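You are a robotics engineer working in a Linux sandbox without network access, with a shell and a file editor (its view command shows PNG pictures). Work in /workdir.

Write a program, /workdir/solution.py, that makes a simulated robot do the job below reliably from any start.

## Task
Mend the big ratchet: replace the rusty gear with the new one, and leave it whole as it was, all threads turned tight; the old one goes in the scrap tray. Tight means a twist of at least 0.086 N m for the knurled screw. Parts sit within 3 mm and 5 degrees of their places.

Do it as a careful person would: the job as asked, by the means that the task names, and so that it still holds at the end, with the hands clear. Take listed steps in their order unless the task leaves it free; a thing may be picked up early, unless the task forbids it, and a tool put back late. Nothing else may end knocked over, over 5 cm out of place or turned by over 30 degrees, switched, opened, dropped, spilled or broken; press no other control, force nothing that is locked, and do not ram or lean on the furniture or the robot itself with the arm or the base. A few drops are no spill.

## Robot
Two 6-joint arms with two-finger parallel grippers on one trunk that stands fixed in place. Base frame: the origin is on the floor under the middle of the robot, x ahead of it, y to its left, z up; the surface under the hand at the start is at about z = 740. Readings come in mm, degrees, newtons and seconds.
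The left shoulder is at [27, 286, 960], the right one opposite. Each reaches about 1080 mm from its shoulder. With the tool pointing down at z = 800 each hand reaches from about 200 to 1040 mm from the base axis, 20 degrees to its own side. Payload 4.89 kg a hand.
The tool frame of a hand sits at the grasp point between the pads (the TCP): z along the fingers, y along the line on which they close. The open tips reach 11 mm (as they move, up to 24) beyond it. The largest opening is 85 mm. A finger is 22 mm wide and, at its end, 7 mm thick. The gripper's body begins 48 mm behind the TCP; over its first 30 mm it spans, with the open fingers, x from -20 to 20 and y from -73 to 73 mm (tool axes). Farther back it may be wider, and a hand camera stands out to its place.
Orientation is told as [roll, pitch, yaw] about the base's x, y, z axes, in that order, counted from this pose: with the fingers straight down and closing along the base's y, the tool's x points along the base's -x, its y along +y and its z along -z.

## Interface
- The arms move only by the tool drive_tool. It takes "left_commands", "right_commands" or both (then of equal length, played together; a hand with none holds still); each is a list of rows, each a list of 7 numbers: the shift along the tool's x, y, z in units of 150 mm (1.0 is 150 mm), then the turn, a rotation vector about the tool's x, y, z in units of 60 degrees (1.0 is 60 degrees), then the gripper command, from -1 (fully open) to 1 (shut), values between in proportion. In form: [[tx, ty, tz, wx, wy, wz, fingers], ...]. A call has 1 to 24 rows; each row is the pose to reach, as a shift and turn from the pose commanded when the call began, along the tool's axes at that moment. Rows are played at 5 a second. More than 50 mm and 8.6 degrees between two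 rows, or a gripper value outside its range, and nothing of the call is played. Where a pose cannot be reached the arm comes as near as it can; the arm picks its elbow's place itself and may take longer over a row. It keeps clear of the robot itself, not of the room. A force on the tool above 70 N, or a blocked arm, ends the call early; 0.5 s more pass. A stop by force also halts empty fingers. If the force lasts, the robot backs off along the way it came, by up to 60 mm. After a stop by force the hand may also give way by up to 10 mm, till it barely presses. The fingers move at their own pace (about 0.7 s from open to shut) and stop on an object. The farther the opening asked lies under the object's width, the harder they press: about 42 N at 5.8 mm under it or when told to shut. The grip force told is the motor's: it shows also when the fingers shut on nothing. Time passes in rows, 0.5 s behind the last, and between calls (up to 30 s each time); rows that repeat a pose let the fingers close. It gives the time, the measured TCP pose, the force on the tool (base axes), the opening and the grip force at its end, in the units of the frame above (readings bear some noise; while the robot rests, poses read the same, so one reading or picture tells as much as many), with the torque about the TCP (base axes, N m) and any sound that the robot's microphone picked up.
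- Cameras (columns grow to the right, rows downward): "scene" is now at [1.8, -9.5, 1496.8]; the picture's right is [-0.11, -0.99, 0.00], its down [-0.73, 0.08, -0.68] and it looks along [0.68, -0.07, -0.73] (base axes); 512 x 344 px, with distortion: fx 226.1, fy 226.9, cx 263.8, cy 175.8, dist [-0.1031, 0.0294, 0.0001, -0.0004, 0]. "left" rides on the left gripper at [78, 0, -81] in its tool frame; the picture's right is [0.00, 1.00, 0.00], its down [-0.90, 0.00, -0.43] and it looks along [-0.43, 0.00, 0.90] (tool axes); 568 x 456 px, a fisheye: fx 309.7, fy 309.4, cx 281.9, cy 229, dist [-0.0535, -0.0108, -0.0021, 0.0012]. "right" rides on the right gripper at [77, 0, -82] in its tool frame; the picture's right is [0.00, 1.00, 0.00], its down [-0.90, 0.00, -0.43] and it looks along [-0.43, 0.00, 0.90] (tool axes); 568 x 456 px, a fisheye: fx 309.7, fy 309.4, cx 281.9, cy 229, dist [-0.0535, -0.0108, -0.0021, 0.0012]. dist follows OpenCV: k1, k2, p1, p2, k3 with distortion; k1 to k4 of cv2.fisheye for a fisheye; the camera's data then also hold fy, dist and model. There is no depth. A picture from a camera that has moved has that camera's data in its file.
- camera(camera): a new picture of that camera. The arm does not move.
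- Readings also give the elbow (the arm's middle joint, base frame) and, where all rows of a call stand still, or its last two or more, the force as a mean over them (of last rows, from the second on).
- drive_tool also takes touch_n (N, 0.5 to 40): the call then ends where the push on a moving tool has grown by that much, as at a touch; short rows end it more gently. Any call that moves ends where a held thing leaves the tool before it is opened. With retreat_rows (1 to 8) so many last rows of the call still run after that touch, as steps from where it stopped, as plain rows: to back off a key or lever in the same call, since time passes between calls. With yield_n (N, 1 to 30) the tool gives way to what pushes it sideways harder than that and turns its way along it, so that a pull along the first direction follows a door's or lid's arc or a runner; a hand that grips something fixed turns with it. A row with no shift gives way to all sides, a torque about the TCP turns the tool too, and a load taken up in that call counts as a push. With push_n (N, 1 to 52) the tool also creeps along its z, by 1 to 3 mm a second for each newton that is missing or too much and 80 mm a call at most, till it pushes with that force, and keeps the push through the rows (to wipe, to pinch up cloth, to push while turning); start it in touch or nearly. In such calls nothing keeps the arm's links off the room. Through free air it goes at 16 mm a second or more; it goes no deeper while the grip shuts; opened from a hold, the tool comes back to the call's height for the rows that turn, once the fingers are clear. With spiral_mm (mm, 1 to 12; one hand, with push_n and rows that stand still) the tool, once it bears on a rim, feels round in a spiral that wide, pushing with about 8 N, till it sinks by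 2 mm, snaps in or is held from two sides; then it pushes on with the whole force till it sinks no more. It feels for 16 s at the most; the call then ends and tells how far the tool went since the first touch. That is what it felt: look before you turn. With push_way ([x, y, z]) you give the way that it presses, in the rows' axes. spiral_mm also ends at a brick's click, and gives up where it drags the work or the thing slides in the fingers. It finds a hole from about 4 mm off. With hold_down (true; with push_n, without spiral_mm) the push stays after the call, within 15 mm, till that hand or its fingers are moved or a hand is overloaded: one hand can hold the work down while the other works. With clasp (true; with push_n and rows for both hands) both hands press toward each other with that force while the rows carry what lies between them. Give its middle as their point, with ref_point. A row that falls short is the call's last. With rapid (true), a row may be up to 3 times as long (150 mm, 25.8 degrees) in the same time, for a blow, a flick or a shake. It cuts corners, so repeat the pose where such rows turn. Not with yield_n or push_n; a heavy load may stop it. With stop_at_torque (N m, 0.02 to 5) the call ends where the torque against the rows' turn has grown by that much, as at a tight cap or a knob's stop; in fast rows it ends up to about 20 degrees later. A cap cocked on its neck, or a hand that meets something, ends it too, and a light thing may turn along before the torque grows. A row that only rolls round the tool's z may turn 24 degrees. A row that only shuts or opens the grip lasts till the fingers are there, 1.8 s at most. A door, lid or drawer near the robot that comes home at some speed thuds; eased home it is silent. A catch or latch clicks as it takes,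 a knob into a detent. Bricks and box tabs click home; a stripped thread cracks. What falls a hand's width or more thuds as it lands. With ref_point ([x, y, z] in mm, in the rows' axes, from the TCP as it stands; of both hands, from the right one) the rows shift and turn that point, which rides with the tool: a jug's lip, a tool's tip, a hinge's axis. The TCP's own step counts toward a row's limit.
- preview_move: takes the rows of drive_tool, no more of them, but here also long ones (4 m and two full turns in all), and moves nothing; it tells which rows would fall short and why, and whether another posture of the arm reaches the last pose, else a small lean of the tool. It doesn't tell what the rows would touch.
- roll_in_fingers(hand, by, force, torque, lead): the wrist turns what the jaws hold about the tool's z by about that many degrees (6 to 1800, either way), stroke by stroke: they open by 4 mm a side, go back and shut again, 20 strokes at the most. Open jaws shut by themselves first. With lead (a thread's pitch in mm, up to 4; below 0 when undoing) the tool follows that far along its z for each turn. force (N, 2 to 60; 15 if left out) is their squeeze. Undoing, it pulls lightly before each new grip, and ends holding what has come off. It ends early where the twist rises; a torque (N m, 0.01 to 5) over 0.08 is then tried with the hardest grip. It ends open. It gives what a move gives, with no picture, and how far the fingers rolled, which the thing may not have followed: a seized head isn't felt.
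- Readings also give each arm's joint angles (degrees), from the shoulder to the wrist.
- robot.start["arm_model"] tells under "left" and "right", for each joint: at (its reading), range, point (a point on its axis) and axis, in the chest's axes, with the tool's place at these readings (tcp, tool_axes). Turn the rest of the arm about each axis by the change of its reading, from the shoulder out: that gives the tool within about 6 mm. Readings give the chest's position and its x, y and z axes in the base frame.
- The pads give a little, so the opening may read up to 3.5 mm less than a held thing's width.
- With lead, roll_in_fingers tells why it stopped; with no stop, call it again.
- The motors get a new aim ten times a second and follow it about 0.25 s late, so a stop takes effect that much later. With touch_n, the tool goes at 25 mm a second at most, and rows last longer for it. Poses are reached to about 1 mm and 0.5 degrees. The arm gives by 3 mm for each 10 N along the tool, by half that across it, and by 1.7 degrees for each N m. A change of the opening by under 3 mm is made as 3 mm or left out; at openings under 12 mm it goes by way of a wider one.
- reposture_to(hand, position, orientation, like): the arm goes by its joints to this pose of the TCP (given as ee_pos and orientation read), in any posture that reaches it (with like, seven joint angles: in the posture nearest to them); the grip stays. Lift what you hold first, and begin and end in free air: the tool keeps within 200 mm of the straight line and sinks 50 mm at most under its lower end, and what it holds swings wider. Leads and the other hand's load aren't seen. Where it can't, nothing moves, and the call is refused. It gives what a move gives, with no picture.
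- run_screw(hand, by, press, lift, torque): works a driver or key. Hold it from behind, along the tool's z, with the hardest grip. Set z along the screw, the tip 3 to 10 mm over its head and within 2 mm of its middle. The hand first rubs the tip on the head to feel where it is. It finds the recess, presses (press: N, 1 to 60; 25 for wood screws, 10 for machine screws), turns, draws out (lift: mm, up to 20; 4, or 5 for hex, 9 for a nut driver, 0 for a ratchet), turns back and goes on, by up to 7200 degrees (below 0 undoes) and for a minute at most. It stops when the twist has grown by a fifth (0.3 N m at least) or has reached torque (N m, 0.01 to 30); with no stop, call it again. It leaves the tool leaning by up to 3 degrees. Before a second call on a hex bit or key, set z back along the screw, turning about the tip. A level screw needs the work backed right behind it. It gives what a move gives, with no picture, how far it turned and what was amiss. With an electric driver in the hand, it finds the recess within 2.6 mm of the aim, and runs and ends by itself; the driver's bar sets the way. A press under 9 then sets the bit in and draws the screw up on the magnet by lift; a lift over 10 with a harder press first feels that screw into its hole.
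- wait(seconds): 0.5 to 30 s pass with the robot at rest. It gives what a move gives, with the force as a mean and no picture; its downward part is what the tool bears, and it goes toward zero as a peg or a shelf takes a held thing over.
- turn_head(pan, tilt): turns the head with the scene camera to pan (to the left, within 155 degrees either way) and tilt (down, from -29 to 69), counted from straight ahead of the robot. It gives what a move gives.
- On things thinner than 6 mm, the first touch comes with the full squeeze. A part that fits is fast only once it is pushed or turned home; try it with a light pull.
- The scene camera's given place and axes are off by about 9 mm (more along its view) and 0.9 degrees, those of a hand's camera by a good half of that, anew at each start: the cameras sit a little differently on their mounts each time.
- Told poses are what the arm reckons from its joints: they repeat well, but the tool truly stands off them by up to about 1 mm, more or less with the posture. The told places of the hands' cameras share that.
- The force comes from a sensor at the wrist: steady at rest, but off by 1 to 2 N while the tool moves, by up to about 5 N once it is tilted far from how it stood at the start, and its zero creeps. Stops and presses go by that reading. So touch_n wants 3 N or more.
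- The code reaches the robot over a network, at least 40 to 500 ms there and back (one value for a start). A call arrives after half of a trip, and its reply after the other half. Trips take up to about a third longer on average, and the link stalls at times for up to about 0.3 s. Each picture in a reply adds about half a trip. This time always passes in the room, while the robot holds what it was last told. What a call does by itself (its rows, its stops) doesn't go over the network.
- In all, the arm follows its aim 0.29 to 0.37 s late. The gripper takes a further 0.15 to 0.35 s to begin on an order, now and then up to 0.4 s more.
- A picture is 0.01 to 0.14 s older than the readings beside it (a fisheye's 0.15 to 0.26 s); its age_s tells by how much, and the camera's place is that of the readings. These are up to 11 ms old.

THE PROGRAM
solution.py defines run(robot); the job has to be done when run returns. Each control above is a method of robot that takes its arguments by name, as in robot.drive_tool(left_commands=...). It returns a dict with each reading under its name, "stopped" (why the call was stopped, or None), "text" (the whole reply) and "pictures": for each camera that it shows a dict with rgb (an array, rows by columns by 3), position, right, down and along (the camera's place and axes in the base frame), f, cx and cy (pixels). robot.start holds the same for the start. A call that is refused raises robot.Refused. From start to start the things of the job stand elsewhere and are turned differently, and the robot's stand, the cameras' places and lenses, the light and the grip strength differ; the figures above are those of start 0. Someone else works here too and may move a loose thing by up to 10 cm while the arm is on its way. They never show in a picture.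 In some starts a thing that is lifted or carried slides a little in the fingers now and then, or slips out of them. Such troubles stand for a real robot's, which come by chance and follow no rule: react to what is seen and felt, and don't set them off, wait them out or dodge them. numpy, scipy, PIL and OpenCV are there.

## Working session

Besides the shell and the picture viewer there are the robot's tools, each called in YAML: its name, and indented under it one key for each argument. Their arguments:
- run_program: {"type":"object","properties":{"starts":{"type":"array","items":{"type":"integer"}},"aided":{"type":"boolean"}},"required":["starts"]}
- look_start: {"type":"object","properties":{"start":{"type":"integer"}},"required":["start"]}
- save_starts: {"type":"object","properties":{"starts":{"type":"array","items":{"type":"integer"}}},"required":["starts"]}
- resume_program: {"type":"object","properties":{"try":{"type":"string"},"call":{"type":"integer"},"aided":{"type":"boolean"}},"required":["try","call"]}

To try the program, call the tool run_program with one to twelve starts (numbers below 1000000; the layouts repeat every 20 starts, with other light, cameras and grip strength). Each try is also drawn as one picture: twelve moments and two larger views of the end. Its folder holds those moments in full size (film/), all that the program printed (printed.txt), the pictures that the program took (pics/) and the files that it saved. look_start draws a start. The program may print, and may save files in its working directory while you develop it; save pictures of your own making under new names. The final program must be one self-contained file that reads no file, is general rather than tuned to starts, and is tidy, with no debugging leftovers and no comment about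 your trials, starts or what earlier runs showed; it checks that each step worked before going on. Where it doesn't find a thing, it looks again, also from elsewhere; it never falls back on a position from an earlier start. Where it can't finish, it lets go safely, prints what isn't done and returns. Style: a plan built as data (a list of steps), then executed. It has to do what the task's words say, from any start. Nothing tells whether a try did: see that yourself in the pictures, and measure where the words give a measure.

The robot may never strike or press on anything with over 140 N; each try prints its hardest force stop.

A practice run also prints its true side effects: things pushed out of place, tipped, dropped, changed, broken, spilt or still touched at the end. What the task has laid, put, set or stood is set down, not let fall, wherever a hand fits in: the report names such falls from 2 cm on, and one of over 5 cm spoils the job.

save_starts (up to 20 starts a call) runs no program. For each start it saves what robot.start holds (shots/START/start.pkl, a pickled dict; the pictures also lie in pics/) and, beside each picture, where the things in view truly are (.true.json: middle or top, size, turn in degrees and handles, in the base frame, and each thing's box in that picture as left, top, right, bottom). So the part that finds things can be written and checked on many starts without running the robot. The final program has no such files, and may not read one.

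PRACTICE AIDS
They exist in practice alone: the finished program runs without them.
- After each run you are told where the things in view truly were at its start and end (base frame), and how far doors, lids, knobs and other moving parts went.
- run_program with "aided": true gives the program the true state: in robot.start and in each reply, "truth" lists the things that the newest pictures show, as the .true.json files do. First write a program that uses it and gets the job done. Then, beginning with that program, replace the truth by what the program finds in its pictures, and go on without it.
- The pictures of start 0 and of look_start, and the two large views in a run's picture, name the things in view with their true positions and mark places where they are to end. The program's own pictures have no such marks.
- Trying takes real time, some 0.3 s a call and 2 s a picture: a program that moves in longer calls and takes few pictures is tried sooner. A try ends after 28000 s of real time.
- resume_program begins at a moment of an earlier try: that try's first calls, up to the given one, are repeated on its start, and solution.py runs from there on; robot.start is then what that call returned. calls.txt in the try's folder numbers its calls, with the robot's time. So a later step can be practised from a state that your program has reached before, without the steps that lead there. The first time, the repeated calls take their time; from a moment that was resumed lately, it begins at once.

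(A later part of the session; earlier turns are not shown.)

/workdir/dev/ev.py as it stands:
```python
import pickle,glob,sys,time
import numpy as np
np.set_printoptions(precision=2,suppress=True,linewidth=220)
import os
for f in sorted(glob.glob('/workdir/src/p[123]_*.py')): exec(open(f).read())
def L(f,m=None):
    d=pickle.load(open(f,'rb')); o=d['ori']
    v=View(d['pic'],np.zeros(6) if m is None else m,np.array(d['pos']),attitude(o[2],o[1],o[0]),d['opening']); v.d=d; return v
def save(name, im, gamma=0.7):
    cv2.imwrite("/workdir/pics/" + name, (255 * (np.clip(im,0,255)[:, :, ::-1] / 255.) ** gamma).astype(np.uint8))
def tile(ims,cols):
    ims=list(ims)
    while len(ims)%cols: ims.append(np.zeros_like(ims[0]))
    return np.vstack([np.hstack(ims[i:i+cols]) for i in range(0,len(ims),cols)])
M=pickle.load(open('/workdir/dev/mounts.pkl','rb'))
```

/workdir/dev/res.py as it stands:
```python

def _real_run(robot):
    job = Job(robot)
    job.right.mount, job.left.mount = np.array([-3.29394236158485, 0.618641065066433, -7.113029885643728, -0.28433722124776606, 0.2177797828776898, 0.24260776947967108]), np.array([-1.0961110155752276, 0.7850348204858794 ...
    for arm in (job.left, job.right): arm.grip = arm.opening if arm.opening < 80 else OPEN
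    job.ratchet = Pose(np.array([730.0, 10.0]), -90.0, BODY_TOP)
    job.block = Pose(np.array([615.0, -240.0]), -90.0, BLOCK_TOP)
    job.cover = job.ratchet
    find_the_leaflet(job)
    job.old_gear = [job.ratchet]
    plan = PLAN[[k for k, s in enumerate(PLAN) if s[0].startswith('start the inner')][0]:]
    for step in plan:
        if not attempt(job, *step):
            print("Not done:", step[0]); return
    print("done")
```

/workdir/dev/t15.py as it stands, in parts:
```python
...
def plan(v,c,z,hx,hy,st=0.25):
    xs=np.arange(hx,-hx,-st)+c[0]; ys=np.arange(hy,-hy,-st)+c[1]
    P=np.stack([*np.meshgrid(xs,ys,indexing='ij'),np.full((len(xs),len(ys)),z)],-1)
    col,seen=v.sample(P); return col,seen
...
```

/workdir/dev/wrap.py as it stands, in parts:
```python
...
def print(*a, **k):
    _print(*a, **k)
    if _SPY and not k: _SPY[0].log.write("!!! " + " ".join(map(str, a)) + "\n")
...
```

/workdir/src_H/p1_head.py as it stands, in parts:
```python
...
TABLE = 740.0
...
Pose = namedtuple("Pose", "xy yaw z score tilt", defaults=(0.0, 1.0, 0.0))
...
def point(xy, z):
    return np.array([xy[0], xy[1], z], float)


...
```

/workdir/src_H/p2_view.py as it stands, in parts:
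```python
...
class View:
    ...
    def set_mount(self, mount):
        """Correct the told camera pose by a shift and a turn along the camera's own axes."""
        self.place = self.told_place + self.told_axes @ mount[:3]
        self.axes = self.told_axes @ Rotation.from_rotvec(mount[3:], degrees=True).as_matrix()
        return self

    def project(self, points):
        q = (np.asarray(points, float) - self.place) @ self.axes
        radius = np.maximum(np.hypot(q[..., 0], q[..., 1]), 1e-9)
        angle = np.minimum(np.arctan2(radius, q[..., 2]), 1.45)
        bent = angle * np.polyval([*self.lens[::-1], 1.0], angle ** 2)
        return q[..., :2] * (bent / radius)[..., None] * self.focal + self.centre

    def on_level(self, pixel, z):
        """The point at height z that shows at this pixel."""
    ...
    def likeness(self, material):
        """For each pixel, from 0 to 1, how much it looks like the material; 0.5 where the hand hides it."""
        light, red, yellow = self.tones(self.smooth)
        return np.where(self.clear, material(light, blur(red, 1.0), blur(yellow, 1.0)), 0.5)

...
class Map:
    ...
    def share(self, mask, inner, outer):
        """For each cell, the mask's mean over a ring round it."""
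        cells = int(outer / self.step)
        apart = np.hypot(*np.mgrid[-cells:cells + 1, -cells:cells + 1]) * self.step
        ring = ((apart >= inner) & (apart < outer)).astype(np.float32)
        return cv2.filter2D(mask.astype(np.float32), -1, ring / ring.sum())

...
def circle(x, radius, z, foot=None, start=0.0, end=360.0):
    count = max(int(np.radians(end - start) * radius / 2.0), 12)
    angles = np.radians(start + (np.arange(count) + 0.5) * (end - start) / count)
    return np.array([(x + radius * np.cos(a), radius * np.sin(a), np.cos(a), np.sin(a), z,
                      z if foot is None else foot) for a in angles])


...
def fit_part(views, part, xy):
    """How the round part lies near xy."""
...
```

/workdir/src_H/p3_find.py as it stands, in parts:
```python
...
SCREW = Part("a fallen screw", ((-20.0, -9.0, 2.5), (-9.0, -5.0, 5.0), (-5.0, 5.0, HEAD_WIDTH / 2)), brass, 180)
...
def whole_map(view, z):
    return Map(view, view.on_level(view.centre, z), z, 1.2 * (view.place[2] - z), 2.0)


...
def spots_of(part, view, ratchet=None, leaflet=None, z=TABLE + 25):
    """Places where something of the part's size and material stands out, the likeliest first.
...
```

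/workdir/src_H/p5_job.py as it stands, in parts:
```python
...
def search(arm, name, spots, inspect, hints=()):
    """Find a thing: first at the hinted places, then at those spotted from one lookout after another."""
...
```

```bash
cd /workdir/dev; python3 lg.py 053_start101 455 600 | cut -c1-190
```

```text
455 look_for>inspect_part r camera p[565.3,-266.8,859.9] o0,0,50
      fit_part a fallen screw: 564.4 -267.5 768.2 yaw 52 tilt 13 score 1.41 |   [screw1 686 -132 801 y-5 t61] [screw2 564 -268 761 y101 t0] 
457 peer>look_from r 13 p[722.9,202.7,883.2] o0,0,4 F-2,-1,0 op85.2/0.0 [right hand out of reach,approached as far as the arm can: row 12 (row 12: joint 3 at its end (1 is at the shoulder); 
459 peer>look_from r camera p[723.4,201.8,882.7] o0,0,4
460 survey>look_from r 6 p[689.0,-9.8,999.5] o0,8,-0 F-2,-1,-0 op85.2/0.1
462 survey>look_from r camera p[690.0,-9.5,999.6] o0,8,-0
463 peer>look_from r 5 p[737.9,-144.8,886.4] o-0,15,-0 F-2,-1,0 op85.2/0.0
465 peer>look_from r camera p[738.0,-144.6,885.5] o-0,15,-0
468 look_for>inspect_part r camera p[711.4,-151.1,859.8] o-0,0,-50
471 look_for>inspect_part r camera p[711.2,-151.1,859.8] o0,0,50
      fit_part a fallen screw: 717.3 -151.2 751.7 yaw 10 tilt 78 score 0.80 |   [screw1 686 -132 801 y-5 t61] [screw2 564 -268 761 y101 t0] 
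473 peer>look_from r 7 p[595.4,-239.0,885.2] o0,15,-0 F-2,-1,0 op85.2/0.0
475 peer>look_from r camera p[595.6,-238.7,885.2] o0,15,-0
478 look_for>inspect_part r camera p[564.9,-267.6,860.5] o0,-0,-50
481 look_for>inspect_part r camera p[564.8,-266.3,860.7] o0,0,50
      fit_part a fallen screw: 564.4 -267.5 768.4 yaw -153 tilt 5 score 1.41 |   [screw1 686 -132 801 y-5 t61] [screw2 564 -268 761 y101 t0] 
483 peer>look_from r 7 p[599.4,-266.8,885.9] o0,15,0 F-2,-1,-0 op85.2/0.0
485 peer>look_from r camera p[599.6,-266.8,885.7] o-0,15,0
488 look_for>inspect_part r camera p[564.4,-268.7,859.4] o0,-0,-50
491 look_for>inspect_part r camera p[564.8,-267.6,860.4] o0,-0,50
      fit_part a fallen screw: 564.2 -267.4 768.4 yaw -50 tilt 2 score 1.43 |   [screw1 686 -132 801 y-5 t61] [screw2 564 -268 761 y101 t0] 
493 peer>look_from r 10 p[632.7,139.6,886.6] o-0,15,-0 F-2,-1,0 op85.2/0.0
495 peer>look_from r camera p[632.8,139.6,886.7] o-0,15,-0
498 look_for>inspect_part r camera p[600.1,131.3,859.4] o0,0,-50
501 look_for>inspect_part r camera p[599.6,131.7,860.4] o-0,0,50
      fit_part a fallen screw: 594.7 135.9 768.6 yaw -63 tilt 28 score 1.03 |   [screw1 686 -132 801 y-5 t61] [screw2 564 -268 761 y101 t0] 
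503 survey>look_from r 7 p[479.2,-99.8,999.5] o0,8,1 F-2,-0,0 op85.2/0.0
505 survey>look_from r camera p[479.2,-99.7,999.6] o0,8,0
506 peer>look_from r 6 p[601.7,-289.1,874.8] o0,15,0 F-2,-0,0 op85.2/0.2
508 peer>look_from r camera p[601.4,-288.6,875.0] o0,15,0
      fit find_head n26: 564.17 -267.11 yaw 0.00 z 774.0 score 0.39
      fit find_head n26: 567.98 -313.13 yaw 0.00 z 774.0 score 0.20
510 right_part>pick_up r 10 p[594.0,135.3,873.9] o0,-0,-62 F-2,-1,0 op30.0/0.1
511 pick_up>reach_down r 1 p[594.8,136.3,868.9] o-0,0,-63 F-1,-1,0 op30.0/0.0
512 pick_up>reach_down r 17{touch_n: 8.0} p[594.8,135.2,795.3] o-0,0,-63 F-1,-0,2 op30.0/0.3 TOUCH 
515 right_part>pick_up r 4 p[594.5,136.4,874.6] o0,0,28 F-1,-1,-0 op33.1/0.1
516 pick_up>reach_down r 1 p[594.6,135.6,870.0] o0,0,27 F-1,-0,0 op33.1/0.0
517 pick_up>reach_down r 18{touch_n: 8.0} p[595.6,136.0,795.1] o0,0,27 F-2,-1,2 op33.1/0.1 TOUCH [rusty gear 654 182 775 y-90 t0]
520 right_part>pick_up r 3 p[594.4,136.1,875.2] o0,-0,-23 F-2,-1,-0 op33.1/0.0
521 pick_up>reach_down r 1 p[594.5,136.2,869.9] o0,0,-23 F-2,-0,0 op33.1/0.0
522 pick_up>reach_down r 18{touch_n: 8.0} p[595.3,135.5,785.7] o0,0,-23 F-2,-0,0 op33.1/0.1
523 pick_up>reach_down r 1 p[594.3,136.9,785.2] o0,0,-23 F-2,-1,0 op33.1/0.1
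524 right_part>pick_up r 1 p[594.2,136.7,786.5] o0,0,-23 F-1,-0,-0 op33.1/0.1
525 take>set_grip r 1 p[594.1,136.8,786.7] o0,0,-23 F-2,-0,1 op2.9/32.9  [rusty gear 663 186 775 y-98 t0] [scrap tray 663 183 756 y-113 t0]
526 pick_up>take r 3 p[594.1,136.7,786.7] o0,0,-23 F-2,-1,0 op2.9/32.5  [rusty gear 663 186 775 y-97 t0] [scrap tray 663 182 756 y-113 t0]
530 right_part>pick_up r 5 p[594.7,135.6,875.5] o0,-0,78 F-2,-0,0 op31.9/0.1
531 pick_up>reach_down r 1 p[595.0,135.7,870.4] o0,0,77 F-1,-0,0 op31.9/0.0
532 pick_up>reach_down r 18{touch_n: 8.0} p[594.7,135.9,795.4] o0,0,77 F-2,-1,1 op31.9/0.1 TOUCH 
535 right_part>pick_up r 18 p[591.2,142.8,874.8] o-0,-0,-63 F-2,-0,0 op28.8/0.0
536 pick_up>reach_down r 1 p[591.5,142.6,869.7] o-0,-0,-63 F-2,-1,0 op28.8/0.1
537 pick_up>reach_down r 17{touch_n: 8.0} p[590.7,142.8,786.1] o-0,-0,-63 F-2,-1,1 op28.8/0.1
538 right_part>pick_up r 1 p[590.8,142.8,786.4] o-0,-0,-63 F-2,-1,0 op28.8/0.2
539 take>set_grip r 1 p[590.7,142.8,787.4] o-0,-0,-62 F-3,0,1 op14.8/37.0  [rusty gear 667 184 775 y-100 t0] [scrap tray 666 181 756 y-114 t0]
540 pick_up>lift r 3{touch_n: 12.0} p[590.4,143.4,795.8] o-1,-0,-62 F-1,-1,-5 op14.8/37.3  [rusty gear 668 184 780 y-100 t3] [scrap tray 666 180 760 y-115 t3]
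541 right_part>put_down r 24 p[548.1,-312.7,842.7] o0,-30,-1 F0,-2,0 op15.1/36.0  [rusty gear 520 -211 791 y-89 t33] [scrap tray 575 -231 807 y-63 t33] [gear block 555 -162 746 y-93 t0]
542 right_part>put_down r 1 p[547.7,-312.0,820.3] o0,-28,0 F-5,-3,14 op14.4/36.3  [screw2 564 -267 762 y98 t12] [rusty gear 507 -211 791 y-83 t27] [scrap tray 565 -227 798 y-57 t27] [gear bl
543 put_down>set_in r 20{touch_n: 5.0} p[547.9,-311.0,821.1] o-0,-28,0 F-4,1,2 op14.4/37.2 TOUCH [screw2 565 -267 762 y96 t9] [rusty gear 507 -210 790 y-84 t27] [screw block 566 -289 750 y-9
544 put_down>set_in r 3{push_n: 6.0,push_way: [0.47101188121941007,0.0046187843651920146,0.8821147740408501],spiral_mm: np.float64(5.0)} p[545.0,-307.5,816.0] o1,-27,-5 F-1,0,-3 op13.9/37.1 
!!! Trying to gather the screws: something is in the way of the seat
545 ready_cover>let_go r 24 p[547.5,-286.2,894.7] o0,-25,-7 F-1,-0,1 op0.0/29.3  (rithe held thing left the tool; the commanded pose is now the [screw2 577 -269 761 y96 t3] [rusty gear 566 -
548 peer>look_from r 6 p[716.6,-153.5,875.8] o-0,15,-0 F-2,-2,1 op85.2/0.0
550 peer>look_from r camera p[716.6,-153.5,875.8] o-0,15,-0
      fit find_head n26: 683.93 -132.99 yaw 0.00 z 811.0 score 0.22
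      fit find_head n26: 685.92 -171.44 yaw 0.00 z 811.0 score 0.13
551 peer>look_from r 4 p[600.2,-289.8,874.0] o0,15,0 F-2,-1,1 op85.2/0.2
553 peer>look_from r camera p[600.2,-289.8,874.1] o0,15,0
554 survey>look_from r 6 p[590.0,-60.2,1001.3] o0,8,0 F-2,-1,-0 op85.2/0.1
556 survey>look_from r camera p[590.0,-60.6,1001.3] o0,8,0
557 survey>look_from r 3 p[689.2,-9.5,999.6] o-0,8,0 F-2,-2,1 op85.2/0.0
559 survey>look_from r camera p[690.1,-9.8,999.7] o-0,8,0
560 survey>look_from r 6 p[689.6,-240.0,999.9] o0,8,0 F-2,-1,0 op85.2/0.1
562 survey>look_from r camera p[689.7,-239.9,999.9] o-0,8,0
563 peer>look_from r 4 p[713.9,-328.4,875.1] o0,15,0 F-2,-1,1 op85.2/0.0
565 peer>look_from r camera p[713.6,-328.5,874.6] o-0,15,0
566 peer>look_from r 4 p[722.5,-157.9,875.4] o-0,15,0 F-2,-2,0 op85.2/0.0
568 peer>look_from r camera p[722.6,-158.4,875.5] o-0,15,0
569 survey>look_from r 4 p[779.3,-120.2,999.5] o-0,8,0 F-2,-1,0 op85.2/0.0
571 survey>look_from r camera p[779.0,-120.3,999.3] o-0,8,0
572 peer>look_from r 5 p[918.1,-162.2,876.4] o-0,0,0 F-2,-1,1 op85.2/0.1
574 peer>look_from r camera p[918.2,-162.0,875.9] o-0,-0,-0
575 survey>look_from r 10 p[501.1,-248.7,998.0] o0,8,-0 F-2,-1,0 op85.2/0.0
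577 survey>look_from r camera p[501.1,-248.6,998.0] o0,8,-0
578 peer>look_from r 6 p[726.3,-326.4,875.6] o0,15,-0 F-2,-1,0 op85.2/0.0
580 peer>look_from r camera p[726.4,-326.3,875.6] o0,15,-0
581 survey>look_from r 12 p[499.4,130.0,999.2] o-0,8,-0 F-2,-2,0 op85.2/0.1
583 survey>look_from r camera p[499.6,129.7,999.5] o0,8,-0
584 survey>look_from r 4 p[670.3,160.3,1000.7] o0,8,-0 F-2,-1,1 op85.2/0.0
586 survey>look_from r camera p[670.4,160.2,1000.2] o0,8,-0
!!! Trying to gather the screws: the screw block is nowhere to be seen
587 peer>look_from r 8 p[715.6,-136.3,876.0] o0,15,-0 F-3,-1,1 op85.2/0.1
589 peer>look_from r camera p[715.7,-135.8,876.1] o-0,15,-0
      fit inspect_cover n151: 676.22 -82.87 yaw -85.79 z 790.0 score 0.32
592 look_at_cover>inspect_cover r camera p[680.1,-139.6,875.5] o-0,0,4
      fit fit_in_space n151: 676.26 -82.86 yaw -85.77 z 789.9 score 0.35
      fit fit_in_space n151: 676.26 -82.86 yaw -85.81 z 790.0 score 0.35
594 lay_cover_aside>carry_cover r 12 p[676.6,-82.4,860.5] o-0,-0,-86 F-2,-1,0 op52.4/0.1
595 carry_cover>reach_down r 1 p[677.0,-82.6,855.0] o-0,0,-86 F-2,-1,0 op52.4/0.0
596 carry_cover>reach_down r 8{touch_n: 8.0} p[675.9,-82.7,818.3] o-0,0,-86 F-2,-1,1 op52.4/0.1
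597 take>set_grip r 1 p[675.9,-82.7,818.6] o-0,0,-86 F-2,-1,0 op38.4/36.4  [cover 679 -120 797 y-85 t0] [screw1 686 -132 801 y-4 t61]
598 carry_cover>lift r 7{touch_n: 18.0} p[675.7,-83.0,840.3] o-0,0,-86 F-2,-0,-3 op38.4/36.6  [new gear 680 -39 795 y91 t0] [cover 679 -120 816 y-86 t5] [screw1 686 -132 819 y2 t59] [rusty g
599 lay_cover_aside>carry_cover r 6 p[680.8,-133.2,832.7] o0,-0,-90 F-0,-0,-1 op38.4/36.7  [cover 681 -171 808 y-89 t4] [screw1 688 -183 811 y-2 t59] [rusty gear 556 -184 797 y-127 t21] [scr
600 carry_cover>set_in r 12{touch_n: 5.0} p[680.2,-132.3,820.0] o-0,-0,-90 F-1,-1,-1 op38.4/36.8 TOUCH [cover 681 -170 800 y-89 t3] [screw1 687 -182 805 y-11 t62] [rusty gear 553 -184 797 y-
```

```bash
cd /workdir/dev; python3 lg.py 053_start101 336 455 | grep -v ' camera ' | cut -c1-210
```

```text
      fit inspect_cover n151: 681.62 -133.67 yaw -90.38 z 790.0 score 0.49
      fit fit_in_space n151: 681.07 -133.78 yaw -89.58 z 792.0 score 0.48
      fit fit_in_space n151: 681.74 -133.63 yaw -89.71 z 790.0 score 0.42
342 put_on_cover>carry_cover r 2 p[681.7,-133.6,860.2] o0,-0,0 F-0,-0,0 op52.0/0.1
343 carry_cover>reach_down r 1 p[681.8,-133.3,855.1] o0,-0,0 F-1,-1,0 op52.0/0.1
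344 carry_cover>reach_down r 8{touch_n: 8.0} p[682.2,-133.2,818.0] o0,-0,0 F-1,-0,2 op52.0/0.3
345 take>set_grip r 1 p[682.5,-132.8,820.2] o0,-0,0 F-2,-0,6 op38.9/36.6  [cover 682 -170 800 y-91 t3] [screw1 681 -185 800 y6 t3]
346 carry_cover>lift r 7{touch_n: 18.0} p[681.8,-133.6,840.1] o0,-0,0 F-1,-0,-3 op38.9/36.9  [cover 681 -170 820 y-91 t2] [screw1 681 -186 820 y6 t2]
347 put_on_cover>carry_cover r 7 p[679.8,-62.9,859.5] o-0,-0,0 F-1,-1,-0 op45.1/0.2  [new gear 680 -39 794 y91 t0] [cover 679 -120 797 y-86 t0] [screw1 686 -132 801 y-5 t61]
!!! DROP of width 38.6 at [679.8 -62.9 859.5]
!!! Trying to put on the cover: it slipped out of the fingers
352 peer>look_from r 3 p[717.4,-187.5,875.1] o0,15,-0 F-1,-1,0 op85.2/0.1
      fit inspect_cover n151: 686.74 -120.95 yaw -87.37 z 790.0 score 0.16
      fit fit_in_space n151: 676.23 -82.78 yaw -85.41 z 789.7 score 0.44
      fit fit_in_space n151: 676.16 -82.93 yaw -85.41 z 790.0 score 0.44
358 peer>look_from r 3 p[716.6,-153.6,875.5] o0,15,0 F-1,-1,0 op85.2/0.1
      fit find_head n26: 684.08 -132.69 yaw 0.00 z 811.0 score 0.24
      fit find_head n26: 679.99 -175.34 yaw 0.00 z 811.0 score 0.21
361 peer>look_from r 1 p[716.7,-154.4,875.5] o0,15,-0 F-1,-2,0 op85.2/0.0
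      fit find_head n26: 684.45 -132.01 yaw 0.00 z 811.0 score 0.24
      fit find_head n26: 680.37 -175.49 yaw 0.00 z 811.0 score 0.21
364 peer>look_from r 4 p[599.2,-288.9,875.5] o0,15,-0 F-1,-1,0 op85.2/0.0
      fit find_head n26: 564.49 -267.42 yaw 0.00 z 774.0 score 0.40
      fit find_head n26: 562.25 -314.87 yaw 0.00 z 774.0 score 0.21
367 peer>look_from r 1 p[600.4,-267.8,885.2] o0,15,-0 F-1,-2,0 op85.2/0.1
      fit_part a fallen screw: 564.2 -267.4 768.6 yaw 96 tilt 4 score 1.42 |   [screw1 686 -132 801 y-5 t61] [screw2 564 -268 761 y101 t0] 
377 peer>look_from r 7 p[717.5,-219.9,884.4] o-0,15,0 F-2,-1,0 op85.2/0.0
380 peer>look_from r 2 p[715.9,-136.9,886.0] o0,15,-0 F-1,-1,1 op85.2/0.1
383 peer>look_from r 1 p[718.0,-171.9,884.8] o-0,15,0 F-1,-1,1 op85.2/0.1
386 peer>look_from r 1 p[690.2,-171.7,885.0] o0,15,0 F-1,-1,1 op85.2/0.1
389 peer>look_from r 2 p[739.8,-171.6,884.7] o-0,15,0 F-1,-1,0 op85.2/0.1
      fit_part a fallen screw: 714.7 -151.0 750.7 yaw -142 tilt 177 score 0.81 |   [screw1 686 -132 801 y-5 t61] [screw2 564 -268 761 y101 t0] 
399 survey>look_from r 7 p[589.3,-60.2,999.8] o-0,8,0 F-1,-1,0 op85.2/0.0
402 peer>look_from r 5 p[747.0,-137.9,885.6] o-0,15,0 F-2,-1,1 op85.2/0.1
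      fit_part a fallen screw: 715.0 -152.2 749.9 yaw -100 tilt 173 score 0.82 |   [screw1 686 -132 801 y-5 t61] [screw2 564 -268 761 y101 t0] 
412 peer>look_from r 7 p[746.4,-330.0,883.7] o0,15,-0 F-1,-1,0 op85.2/0.1
415 peer>look_from r 4 p[696.1,-198.6,884.3] o-0,15,-0 F-2,-1,0 op85.2/0.1
418 peer>look_from r 3 p[706.3,-329.2,884.9] o0,15,0 F-2,-1,0 op85.2/0.0
421 peer>look_from r 1 p[688.6,-309.0,884.4] o-0,15,0 F-1,-1,0 op85.2/0.2
424 peer>look_from r 7 p[697.5,-11.3,884.3] o-0,15,-0 F-1,-2,-0 op85.2/0.0
      fit_part a fallen screw: 685.5 -1.4 762.3 yaw -2 tilt 70 score 0.78 |   [screw1 686 -132 801 y-5 t61] [screw2 564 -268 761 y101 t0] 
434 peer>look_from r 7 p[744.6,-202.7,887.1] o-0,15,-0 F-2,-1,0 op85.2/0.1
437 peer>look_from r 4 p[606.2,-240.8,884.8] o0,15,-0 F-1,-1,0 op85.2/0.1
      fit_part a fallen screw: 564.4 -267.6 768.6 yaw 167 tilt 2 score 1.44 |   [screw1 686 -132 801 y-5 t61] [screw2 564 -268 761 y101 t0] 
447 peer>look_from r 7 p[599.0,-268.2,885.0] o-0,15,0 F-2,-1,-0 op85.2/0.0
      fit_part a fallen screw: 564.4 -267.5 768.2 yaw 52 tilt 13 score 1.41 |   [screw1 686 -132 801 y-5 t61] [screw2 564 -268 761 y101 t0] 
```

```bash
cd /workdir/dev; cat w1.py; ls; grep -h "fit_part a fallen screw" ../runs/04[0-9]*/log.txt ../runs/05*/log.txt | wc -l
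```

```text
from ev import *
d=sys.argv[1]; P=np.array(list(map(float,sys.argv[2].split(',')))); a,b=int(sys.argv[3]),int(sys.argv[4])
ims=[]
for f in sorted(glob.glob('/workdir/runs/%s/v*.pkl'%d),key=lambda f:int(os.path.basename(f)[1:-4])):
    n=int(os.path.basename(f)[1:-4])
    if not a<=n<=b: continue
    v=L(f); v.set_mount(v.d['mount'])
    if distance(v.tcp,P)>110 or v.tcp[2]>900: continue
    u=v.project(P); M_=np.array([[2.2,0,200-2.2*u[0]],[0,2.2,200-2.2*u[1]]])
    im=cv2.warpAffine(v.rgb,M_,(400,400),flags=cv2.INTER_CUBIC); cv2.putText(im,"%d %s"%(n,v.d['where'][-28:]),(4,16),0,0.5,(255,255,0),1); ims.append(im)
save('m.png',tile(ims[:8],4)); print(len(ims))
bd.pkl
bd.py
bd2.pkl
bd2.py
bd3.py
bd4.pkl
bd4.py
bd5.py
bd6.py
brass.pkl
build.sh
carry.py
cases.py
cs021.pkl
cv1.py
cv3.py
cv4.py
drop.py
e1.py
e10.py
e11.py
e12.py
e13.py
e2.py
e20.py
e21.py
e22.py
e23.py
e24.py
e25.py
e3.py
e4.py
e5.py
e6.py
e7.py
e8.py
e9.py
ed.py
ev.py
fit0.py
fit1.py
fp.py
k2.py
k4.py
layouts.pkl
lf0.py
lf1.py
lg.py
lib0.py
m4.npy
mkres.py
mont.py
mounts.pkl
peek.py
r1.py
r2.py
r3.py
r4.py
raw.py
res.py
show.py
solution_031.py
solution_037.py
solution_052.py
sp0.py
sp1.py
st.py
t1.py
t10.py
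t11.py
t12.py
t13.py
t14.py
t15.py
t16.py
t17.py
t2.py
t3.py
t4.py
t5.py
t6.py
t7.py
t8.py
t9.py
tr1.py
tw.py
vis0.py
w1.py
wrap.py
x1.py
x2.py
x3.py
x4.py
x5.py
x6.py
230
```

```bash
cd /workdir/dev; python3 w1.py 053_start101 686,-132,801 350 412; cat ev.py wrap.py
```

```text
14
import pickle,glob,sys,time
import numpy as np
np.set_printoptions(precision=2,suppress=True,linewidth=220)
import os
for f in sorted(glob.glob('/workdir/src/p[123]_*.py')): exec(open(f).read())
def L(f,m=None):
    d=pickle.load(open(f,'rb')); o=d['ori']
    v=View(d['pic'],np.zeros(6) if m is None else m,np.array(d['pos']),attitude(o[2],o[1],o[0]),d['opening']); v.d=d; return v
def save(name, im, gamma=0.7):
    cv2.imwrite("/workdir/pics/" + name, (255 * (np.clip(im,0,255)[:, :, ::-1] / 255.) ** gamma).astype(np.uint8))
def tile(ims,cols):
    ims=list(ims)
    while len(ims)%cols: ims.append(np.zeros_like(ims[0]))
    return np.vstack([np.hstack(ims[i:i+cols]) for i in range(0,len(ims),cols)])
M=pickle.load(open('/workdir/dev/mounts.pkl','rb'))


# ---- development wrapper
import pickle as _pk, sys as _sys, traceback as _tb
np.set_printoptions(precision=1, suppress=True, linewidth=220)
_real_run = run
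def _where():
    f, names = _sys._getframe(2), []
    while f:
        n = f.f_code.co_name
        if n in ("run", "_real_run"): break
        if n not in ("_play", "move", "travel", "search", "look", "attempt", "places", "inspect", "<lambda>", "call", "candidates", "_where", "<genexpr>"): names.append(n)
        f = f.f_back
    return ">".join(names[::-1])
class _Spy:
    def __init__(s, robot):
        s.robot, s.start, s.Refused, s.n, s.known = robot, robot.start, robot.Refused, 0, {}
        s.last = robot.start; s.log = open("log.txt", "w"); s.truth(robot.start)
    def truth(s, r):
        t = r.get("truth")
        if not t: return ""
        t = t["things"] if isinstance(t, dict) else t
        s.things = t; out = ""; k = 0
        for x in t:
            if "centre" not in x or x["name"] in ("scrap", "leaflet"): continue
            n = x["name"]
            if n == "knurled screw": k += 1; n = "screw%d" % k
            v = (*x["centre"], x["yaw"], x["tilt"])
            if s.known.get(n) != v: out += " [%s %g %g %g y%g t%g]" % (n.replace("ratchet ", ""), *v)
            s.known[n] = v
        return out
    def __getattr__(s, name):
        def call(**kw):
            s.n += 1
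            r = getattr(s.robot, name)(**kw)
            side = kw.get("camera") or kw.get("hand") or ("left" if "left_commands" in kw else "right")
            if side == "scene": side = "right"
            o = {k: v for k, v in kw.items() if "commands" not in k and k != "camera"}
            rows = kw.get(side + "_commands")
            if "time" in r: s.last = r
            g = lambda k: s.last.get(side + "_" + k)
            snd = [l for l in r["text"].split("\n") if "sound" in l or "short" in l]
            if name != "wait": s.log.write("%d %.1f %s %s %s%s p%s o%s F%s T%s op%s/%s %s%s%s\n" % (s.n, s.last["time"], _where(), side[0], len(rows) if rows else name, o or "", g("ee_pos"), g("orientation"), g("contact_force"), g("ft_torque") and g("ft_torque")[2], g("opening"), g("finger_force"), (r.get("stopped") or "")[16:90], snd or "", s.truth(r)))
            s.log.flush()
            if name == "camera":
                _pk.dump(dict(pic=r["pictures"][kw["camera"]], pos=g("ee_pos"), ori=g("orientation"), opening=g("opening"), known=dict(s.known), truth=r.get("truth"), mount=_JOB[0].right.mount if side == "right" else _JOB[0].left.mount, where=_where()), open("v%03d.pkl" % s.n, "wb"))
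            return r
        return call
_JOB = []
_job_init = Job.__init__
def _init(s, robot): _job_init(s, robot); _JOB[:] = [s]
Job.__init__ = _init
_fit = fit_outline
def fit_outline(view, outline, *a, **k):
    p = _fit(view, outline, *a, **k)
    _SPY[0].log.write("      fit %s n%d: %.2f %.2f yaw %.2f z %.1f score %.2f\n" % (_sys._getframe(1).f_code.co_name, len(outline), *p.xy, p.yaw, p.z, p.score))
    return p
_SPY = []
_print = print
def print(*a, **k):
    _print(*a, **k)
    if _SPY and not k: _SPY[0].log.write("!!! " + " ".join(map(str, a)) + "\n")
def run(robot):
    spy = _Spy(robot); _SPY[:] = [spy]
    try: _real_run(spy)
    except Exception: _tb.print_exc(file=_sys.stdout)
    print("calls", spy.n)
_fm = fit_mount
def fit_mount(sights, marks, unknowns=()):
    m = _fm(sights, marks, unknowns)
    r = "" if len(unknowns) else np.array([v.set_mount(m).project(marks()) - p for v, p in sights]).ravel()
    _SPY[0].log.write("      mount %s res %s\n" % (m, r))
    return m
```

View /workdir/pics/m.png

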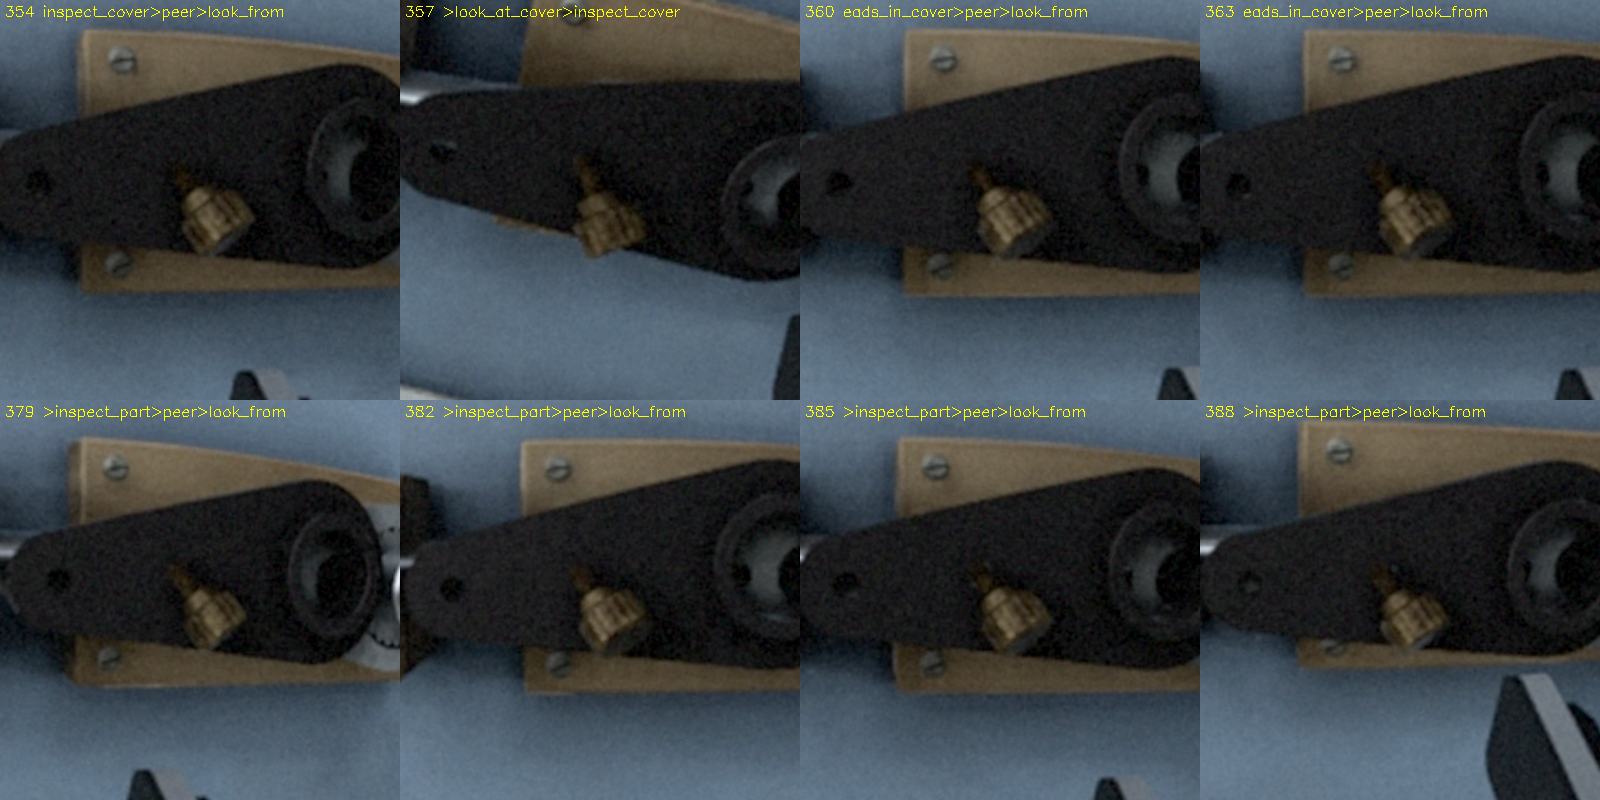

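```bash
cd /workdir/dev; cat > f1.py <<'E'
from ev import *
rat=Pose(np.array([680,-40.]),-90,790); lf=Pose(np.array([880,-100.]),0)
ims=[]
for n in (379,382,385,388,391,401):
    v=L('/workdir/runs/053_start101/v%03d.pkl'%n); v.set_mount(v.d['mount'])
    P=np.array([690,-133,805.])
    print(n,[s.xy for s in spots_of(SCREW,v,rat,lf)], 'true at 765', v.on_level(v.project(P),765), 'z805', [s.xy for s in spots_of(SCREW,v,rat,lf,z=805)])
    like=v.likeness(brass)
    u=v.project(P); M_=np.array([[2.2,0,200-2.2*u[0]],[0,2.2,200-2.2*u[1]]])
    ims.append(cv2.warpAffine(np.dstack([like*255]*3).astype(np.uint8),M_,(400,400)))
save('m.png',tile(ims,3),1)
E
python3 f1.py
```

```text
379 [array([ 562.48, -269.66]), array([ 694.48, -111.66]), array([ 710.48, -155.66])] true at 765 [ 695.67 -113.61] z805 [array([ 582.48, -259.65]), array([ 690.48, -129.65]), array([ 700.48, -161.65])]
382 [array([ 561.67, -272.21]), array([ 655.67, -332.21]), array([ 711.67, -150.21]), array([ 695.67, -334.21])] true at 765 [ 695.79 -133.19] z805 [array([ 582.06, -244.17]), array([ 658.06, -292.17])]
385 [array([ 562.62, -271.58]), array([ 692.62, -125.58])] true at 765 [ 695.49 -124.88] z805 [array([ 582.66, -251.61]), array([ 688.66, -129.61])]
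388 [array([ 562.97, -271.35]), array([ 700.97, -123.35]), array([642.97,  86.65])] true at 765 [ 701.98 -124.92] z805 [array([ 577.  , -251.37]), array([ 689.  , -129.37])]
391 [array([ 562.34, -271.42]), array([ 710.34, -105.42]), array([ 654.34, -327.42]), array([ 684.34, -127.42]), array([ 710.34, -153.42]), array([712.34, -59.42])] true at 765 [ 690.41 -124.95] z805 [array([ 586.38, -251.45]), array([ 686.38, -131.45])]
401 [array([ 565.64, -270.11]), array([ 711.64, -138.11]), array([ 711.64, -330.11]), array([ 661.64, -198.11]), array([ 669.64, -330.11]), array([ 653.64, -308.11]), array([661.64, -12.11]), array([ 571.64, -240.11]), array([703.64, 247.89])] true at 765 [ 713.36 -144.04] z805 [array([ 560.6, -242. ]), array([ 686.6, -130. ]), array([ 686.6, -294. ]), array([ 646.6, -180. ]), array([ 650.6, -294. ]), array([644.6, -16. ]), array([ 564.6, -218. ])]
```

View /workdir/pics/m.png

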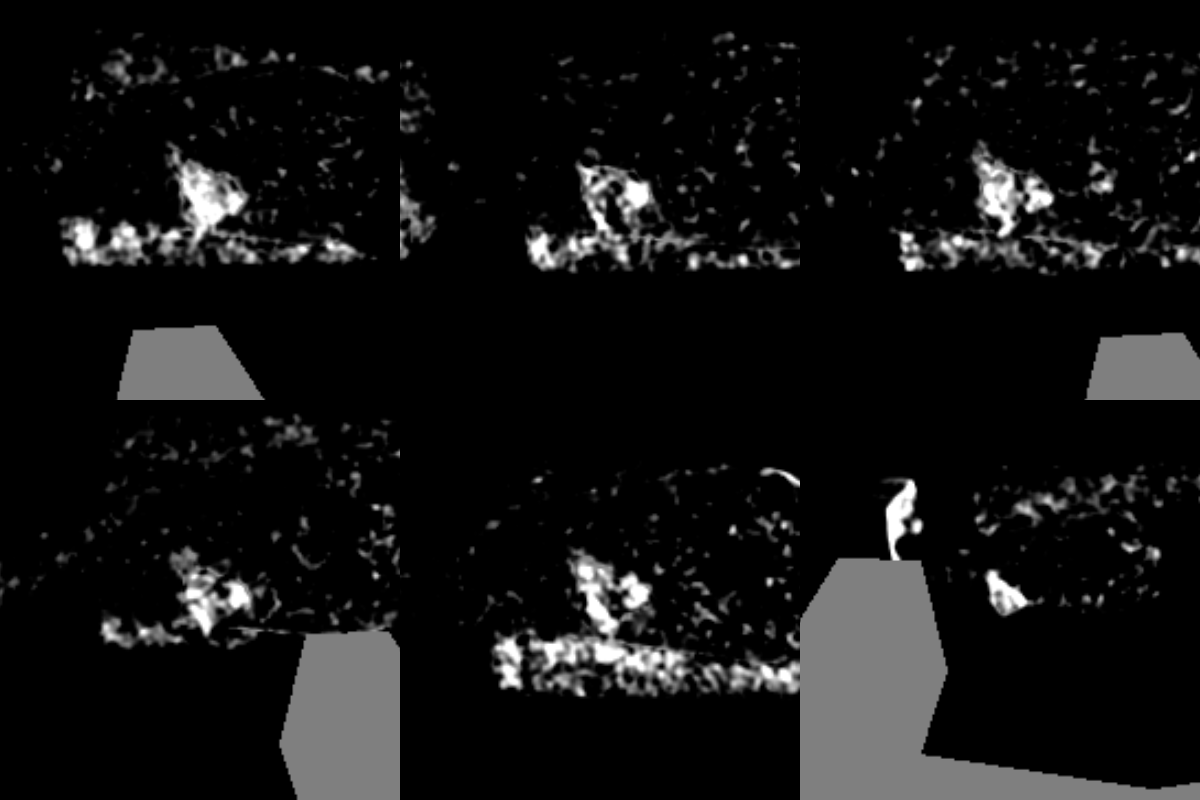

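```bash
cd /workdir/dev; cat > f2.py <<'E'
import re,glob,numpy as np
T=[];F=[]
for f in sorted(glob.glob('/workdir/runs/0[45]*/log.txt')):
    if int(f.split('/')[-2][:3])<43: continue
    for l in open(f):
        m=re.search(r'fit_part a fallen screw: (\S+) (\S+) (\S+) yaw (\S+) tilt (\S+) score (\S+)',l)
        if not m: continue
        x,y,z,yaw,t,s=map(float,m.groups())
        sc=[tuple(map(float,q)) for q in re.findall(r'\[screw\d (\S+) (\S+) (\S+) y(\S+) t(\S+?)\]',l)]
        if not sc: continue
        d=min(np.hypot(x-a[0],y-a[1]) for a in sc)
        (T if d<13 else F).append((s,f.split('/')[-2],x,y,z,t,round(d)))
print(len(T),len(F))
print('true low'); [print(' ',t) for t in sorted(T)[:14]]
print('false high'); [print(' ',t) for t in sorted(F)[-14:]]
E
python3 f2.py; cat x3.py drop.py k2.py; cat mkres.py st.py
```

```text
159 71
true low
  (1.0, '053_start115', 799.9, -147.8, 772.5, 169.0, 3)
  (1.01, '044_start117', 767.4, -276.2, 746.1, 175.0, 0)
  (1.02, '044_start117', 767.7, -276.4, 746.1, 173.0, 1)
  (1.03, '044_start117', 766.5, -276.4, 745.8, 174.0, 1)
  (1.03, '050_start118', 756.0, -121.4, 749.4, 89.0, 7)
  (1.03, '053_start115', 799.4, -149.9, 779.0, 22.0, 5)
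  (1.04, '044_start117', 766.3, -275.8, 745.6, 176.0, 1)
  (1.11, '047_start118', 756.0, -121.6, 748.8, 91.0, 7)
  (1.12, '050_start118', 756.3, -121.1, 749.1, 92.0, 7)
  (1.15, '050_start118', 756.0, -121.2, 749.3, 87.0, 7)
  (1.18, '050_start118', 755.8, -121.6, 749.2, 90.0, 7)
  (1.2, '050_start118', 756.0, -121.4, 748.8, 90.0, 7)
  (1.21, '050_start118', 755.7, -121.2, 750.2, 89.0, 7)
  (1.23, '044_start106', 626.9, -9.6, 805.1, 88.0, 8)
false high
  (0.92, '047_start118', 748.0, -101.5, 778.2, 136.0, 20)
  (0.93, '047_start118', 747.0, -95.9, 790.5, 52.0, 30)
  (0.93, '047_start118', 747.5, -99.5, 783.1, 56.0, 22)
  (0.93, '047_start118', 749.7, -102.5, 773.7, 23.0, 18)
  (0.93, '050_start118', 747.2, -103.9, 784.0, 51.0, 23)
  (0.93, '053_start102', 765.7, -100.8, 749.9, 168.0, 38)
  (0.94, '047_start118', 747.4, -95.2, 786.6, 57.0, 30)
  (0.94, '047_start118', 747.6, -95.8, 787.1, 52.0, 30)
  (0.94, '047_start118', 748.0, -95.5, 783.6, 68.0, 30)
  (0.96, '050_start118', 747.8, -103.8, 780.3, 164.0, 23)
  (1.03, '053_start101', 594.7, 135.9, 768.6, 28.0, 283)
  (1.1, '047_start117', 658.4, -217.1, 749.5, 134.0, 122)
  (1.11, '044_start117', 655.0, -215.9, 754.6, 51.0, 125)
  (1.14, '047_start117', 658.8, -216.5, 749.0, 141.0, 121)

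# deliberate drop in one chosen carry, then the whole job goes on
_PLAN0 = list(PLAN)
def _arm(kind):
    lo, hi, w = dict(off=(15, 125, BOSS_WIDTH), on=(15, 125, BOSS_WIDTH), old=(25, 200, SQUARE), new=(20, 200, SQUARE))[kind]
    def go(job):
        _ARM["todo"], _ARM["width"] = _RNG.uniform(lo, hi), w
        print("arming", kind, round(_ARM["todo"]))
    return ("arm", go)
_KINDS = globals().get("_KINDS") or ["off", "old", "new"]
PLAN[:] = []
for _s in _PLAN0:
    for _k, _t in (("off", "take off"), ("old", "put the rusty"), ("new", "fit the new"), ("on", "put on")):
        if _s[0].startswith(_t) and _k in _KINDS: PLAN.append(_arm(_k))
    PLAN.append(_s)
_fp = fit_part
def fit_part(views, part, xy):
    p = _fp(views, part, xy)
    _SPY[0].log.write("      fit_part %s: %.1f %.1f %.1f yaw %.0f tilt %.0f score %.2f | %s\n" % (part.name, *p.xy, p.z, p.yaw, p.tilt, p.score, _state()))
    return p

# ---- development: deliberate drops
import os as _os
_RNG = np.random.default_rng(int.from_bytes(_os.urandom(4), "little"))
_ARM = {"left": None}      # distance still to be carried before the drop
_play0 = Arm._play
def _play(self, poses, **options):
    todo = _ARM.get("todo")
    if todo is None or not self.load or (_ARM.get("width") and _ARM["width"] != self.load):
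        return _play0(self, poses, **options)
    last = self.pos
    for k, pose in enumerate(poses):
        todo -= np.linalg.norm(pose[:3] - last); last = pose[:3]
        if todo <= 0:
            rows = []
            for j, pose in enumerate(poses[:k + 2]):
                turn = Rotation.from_matrix(self.axes.T @ attitude(*pose[3:])).as_rotvec(degrees=True)
                rows.append([*map(float, self.axes.T @ (pose[:3] - self.pos) / 150), *map(float, turn / 60), 1.0 if j < k else 1 - 2 * (self.load + 6) / OPEN])
            rows += [rows[-1]] * 2
            self._note(self.robot.drive_tool(**{f"{self.side}_commands": rows[:24]}))
            print("DROP of width", self.load, "at", self.pos)
            _ARM["todo"] = None; self.load = None
            self._note(self.robot.wait(seconds=2.0))
            raise Slipped("it slipped out of the fingers")
    _ARM["todo"] = todo
    return _play0(self, poses, **options)
Arm._play = _play
def _known(): return _SPY[0].known
def _state():
    return " ".join("[%s %g %g %g y%g t%g]" % (n, *v) for n, v in _known().items() if "block" not in n and "tray" not in n)
_KINDS=["off","on"]
# usage: mkres.py RUN_DIR CALL "step prefix" [cover x y yaw z]  -> writes dev/res.py
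import sys,glob,os,pickle,numpy as np,re
d,call,step=sys.argv[1],int(sys.argv[2]),sys.argv[3]
fs=sorted(glob.glob('/workdir/runs/%s/v*.pkl'%d),key=lambda f:int(os.path.basename(f)[1:-4]))
m={'right':np.zeros(6),'left':np.zeros(6)}; first=None; known=None
for f in fs:
    if int(os.path.basename(f)[1:-4])>call: break
    p=pickle.load(open(f,'rb')); known=p['known']
    if first is None and 'rusty gear' in known: first=known['rusty gear']
    left=any(k in p['where'] for k in('calibrate_left','scrap_old'))
    m['left' if left else 'right']=p['mount']
c=known['ratchet cover']; b=known['screw block']
cover=list(map(float,sys.argv[4:8])) if len(sys.argv)>4 else None
open('/workdir/dev/res.py','w').write('''
def _real_run(robot):
    job = Job(robot)
    job.right.mount, job.left.mount = np.array(%r), np.array(%r)
    for arm in (job.left, job.right): arm.grip = arm.opening if arm.opening < 80 else OPEN
    job.ratchet = Pose(np.array(%r), -90.0, BODY_TOP)
    job.block = Pose(np.array(%r), -90.0, BLOCK_TOP)
    job.cover = job.ratchet
    find_the_leaflet(job)
    job.old_gear = [job.ratchet]
    plan = PLAN[[k for k, s in enumerate(PLAN) if s[0].startswith(%r)][0]:]
    for step in plan:
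        if not attempt(job, *step):
            print("Not done:", step[0]); return
    print("done")
'''%(m['right'].tolist(),m['left'].tolist(),[float(x) for x in first[:2]],[float(x) for x in b[:2]],step))

def _state(): return " ".join("[%s %g %g %g y%g t%g]" % (n, *v) for n, v in _SPY[0].known.items() if "screw" in n and "block" not in n)
_fp = fit_part
def fit_part(views, part, xy):
    p = _fp(views, part, xy)
    _SPY[0].log.write("      fit_part %s: %.1f %.1f %.1f yaw %.0f tilt %.0f score %.2f | %s\n" % (part.name, *p.xy, p.z, p.yaw, p.tilt, p.score, _state()))
    return p
```

```bash
cd /workdir/dev; cat > f3.py <<'E'
from ev import *
def V(n,run='053_start101'):
    v=L('/workdir/runs/%s/v%03d.pkl'%(run,n)); return v.set_mount(v.d['mount'])
vs=[V(n) for n in (382,394,397)]
for xy in ((680,-135),(683,-172),(690,-133)):
    print(xy,fit_part(vs,SCREW,np.array(xy,float)))
rat=Pose(np.array([680,-40.]),-90,790); lf=Pose(np.array([880,-100.]),0)
ims=[]
for n in (401,462,495,459):
    v=V(n); plan=whole_map(v,TABLE+25); sh=plan.share(plan.tray,0,40)
    print(n,[(s.xy, round(float(sh.reshape(-1)[np.linalg.norm(plan.xy-s.xy,axis=-1).argmin()]),2)) for s in spots_of(SCREW,v,rat,lf)])
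    im=v.rgb.copy()
    for s in spots_of(SCREW,v,rat,lf): cv2.circle(im,tuple(v.project(point(s.xy,s.z)).astype(int).tolist()),9,(255,0,255),1)
    ims.append(im)
save('m.png',tile(ims,2))
E
python3 f3.py
```

```text
(680, -135) Lie(xy=array([ 691.85, -128.16]), yaw=37.56897985854531, z=np.float64(804.2315589550735), score=np.float64(1.0795008473472265), tilt=np.float64(61.48930559796745))
(683, -172) Lie(xy=array([ 699.4 , -185.57]), yaw=18.162806589724298, z=np.float64(802.3820746418564), score=np.float64(0.7790497636032109), tilt=np.float64(60.7966357176719))
(690, -133) Lie(xy=array([ 691.75, -128.19]), yaw=36.801615833045474, z=np.float64(804.6460964483599), score=np.float64(1.0787555882203088), tilt=np.float64(59.66605184224707))
401 [(array([ 565.64, -270.11]), 0.0), (array([ 711.64, -138.11]), 0.0), (array([ 711.64, -330.11]), 0.0), (array([ 661.64, -198.11]), -0.0), (array([ 669.64, -330.11]), 0.0), (array([ 653.64, -308.11]), 0.0), (array([661.64, -12.11]), 0.0), (array([ 571.64, -240.11]), -0.0), (array([703.64, 247.89]), 0.39)]
462 [(array([ 661.01, -306.73]), 0.0), (array([ 661.01, -202.73]), 0.0), (array([ 567.01, -264.73]), 0.0), (array([ 709.01, -206.73]), 0.0), (array([ 705.01, -332.73]), 0.0), (array([ 579.01, -238.73]), -0.0), (array([ 661.01, -334.73]), 0.0), (array([ 703.01, -144.73]), 0.0), (array([ 561.01, -238.73]), -0.0), (array([597.01, 139.27]), 0.47), (array([701.01,  -2.73]), 0.0)]
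495 [(array([ 581.45, -112.59]), 0.0), (array([599.45, 131.41]), 0.32), (array([661.45, -14.59]), 0.0), (array([591.45, 153.41]), 0.38)]
459 [(array([595.51, 138.06]), 0.26), (array([687.51, 118.06]), 0.38)]
```

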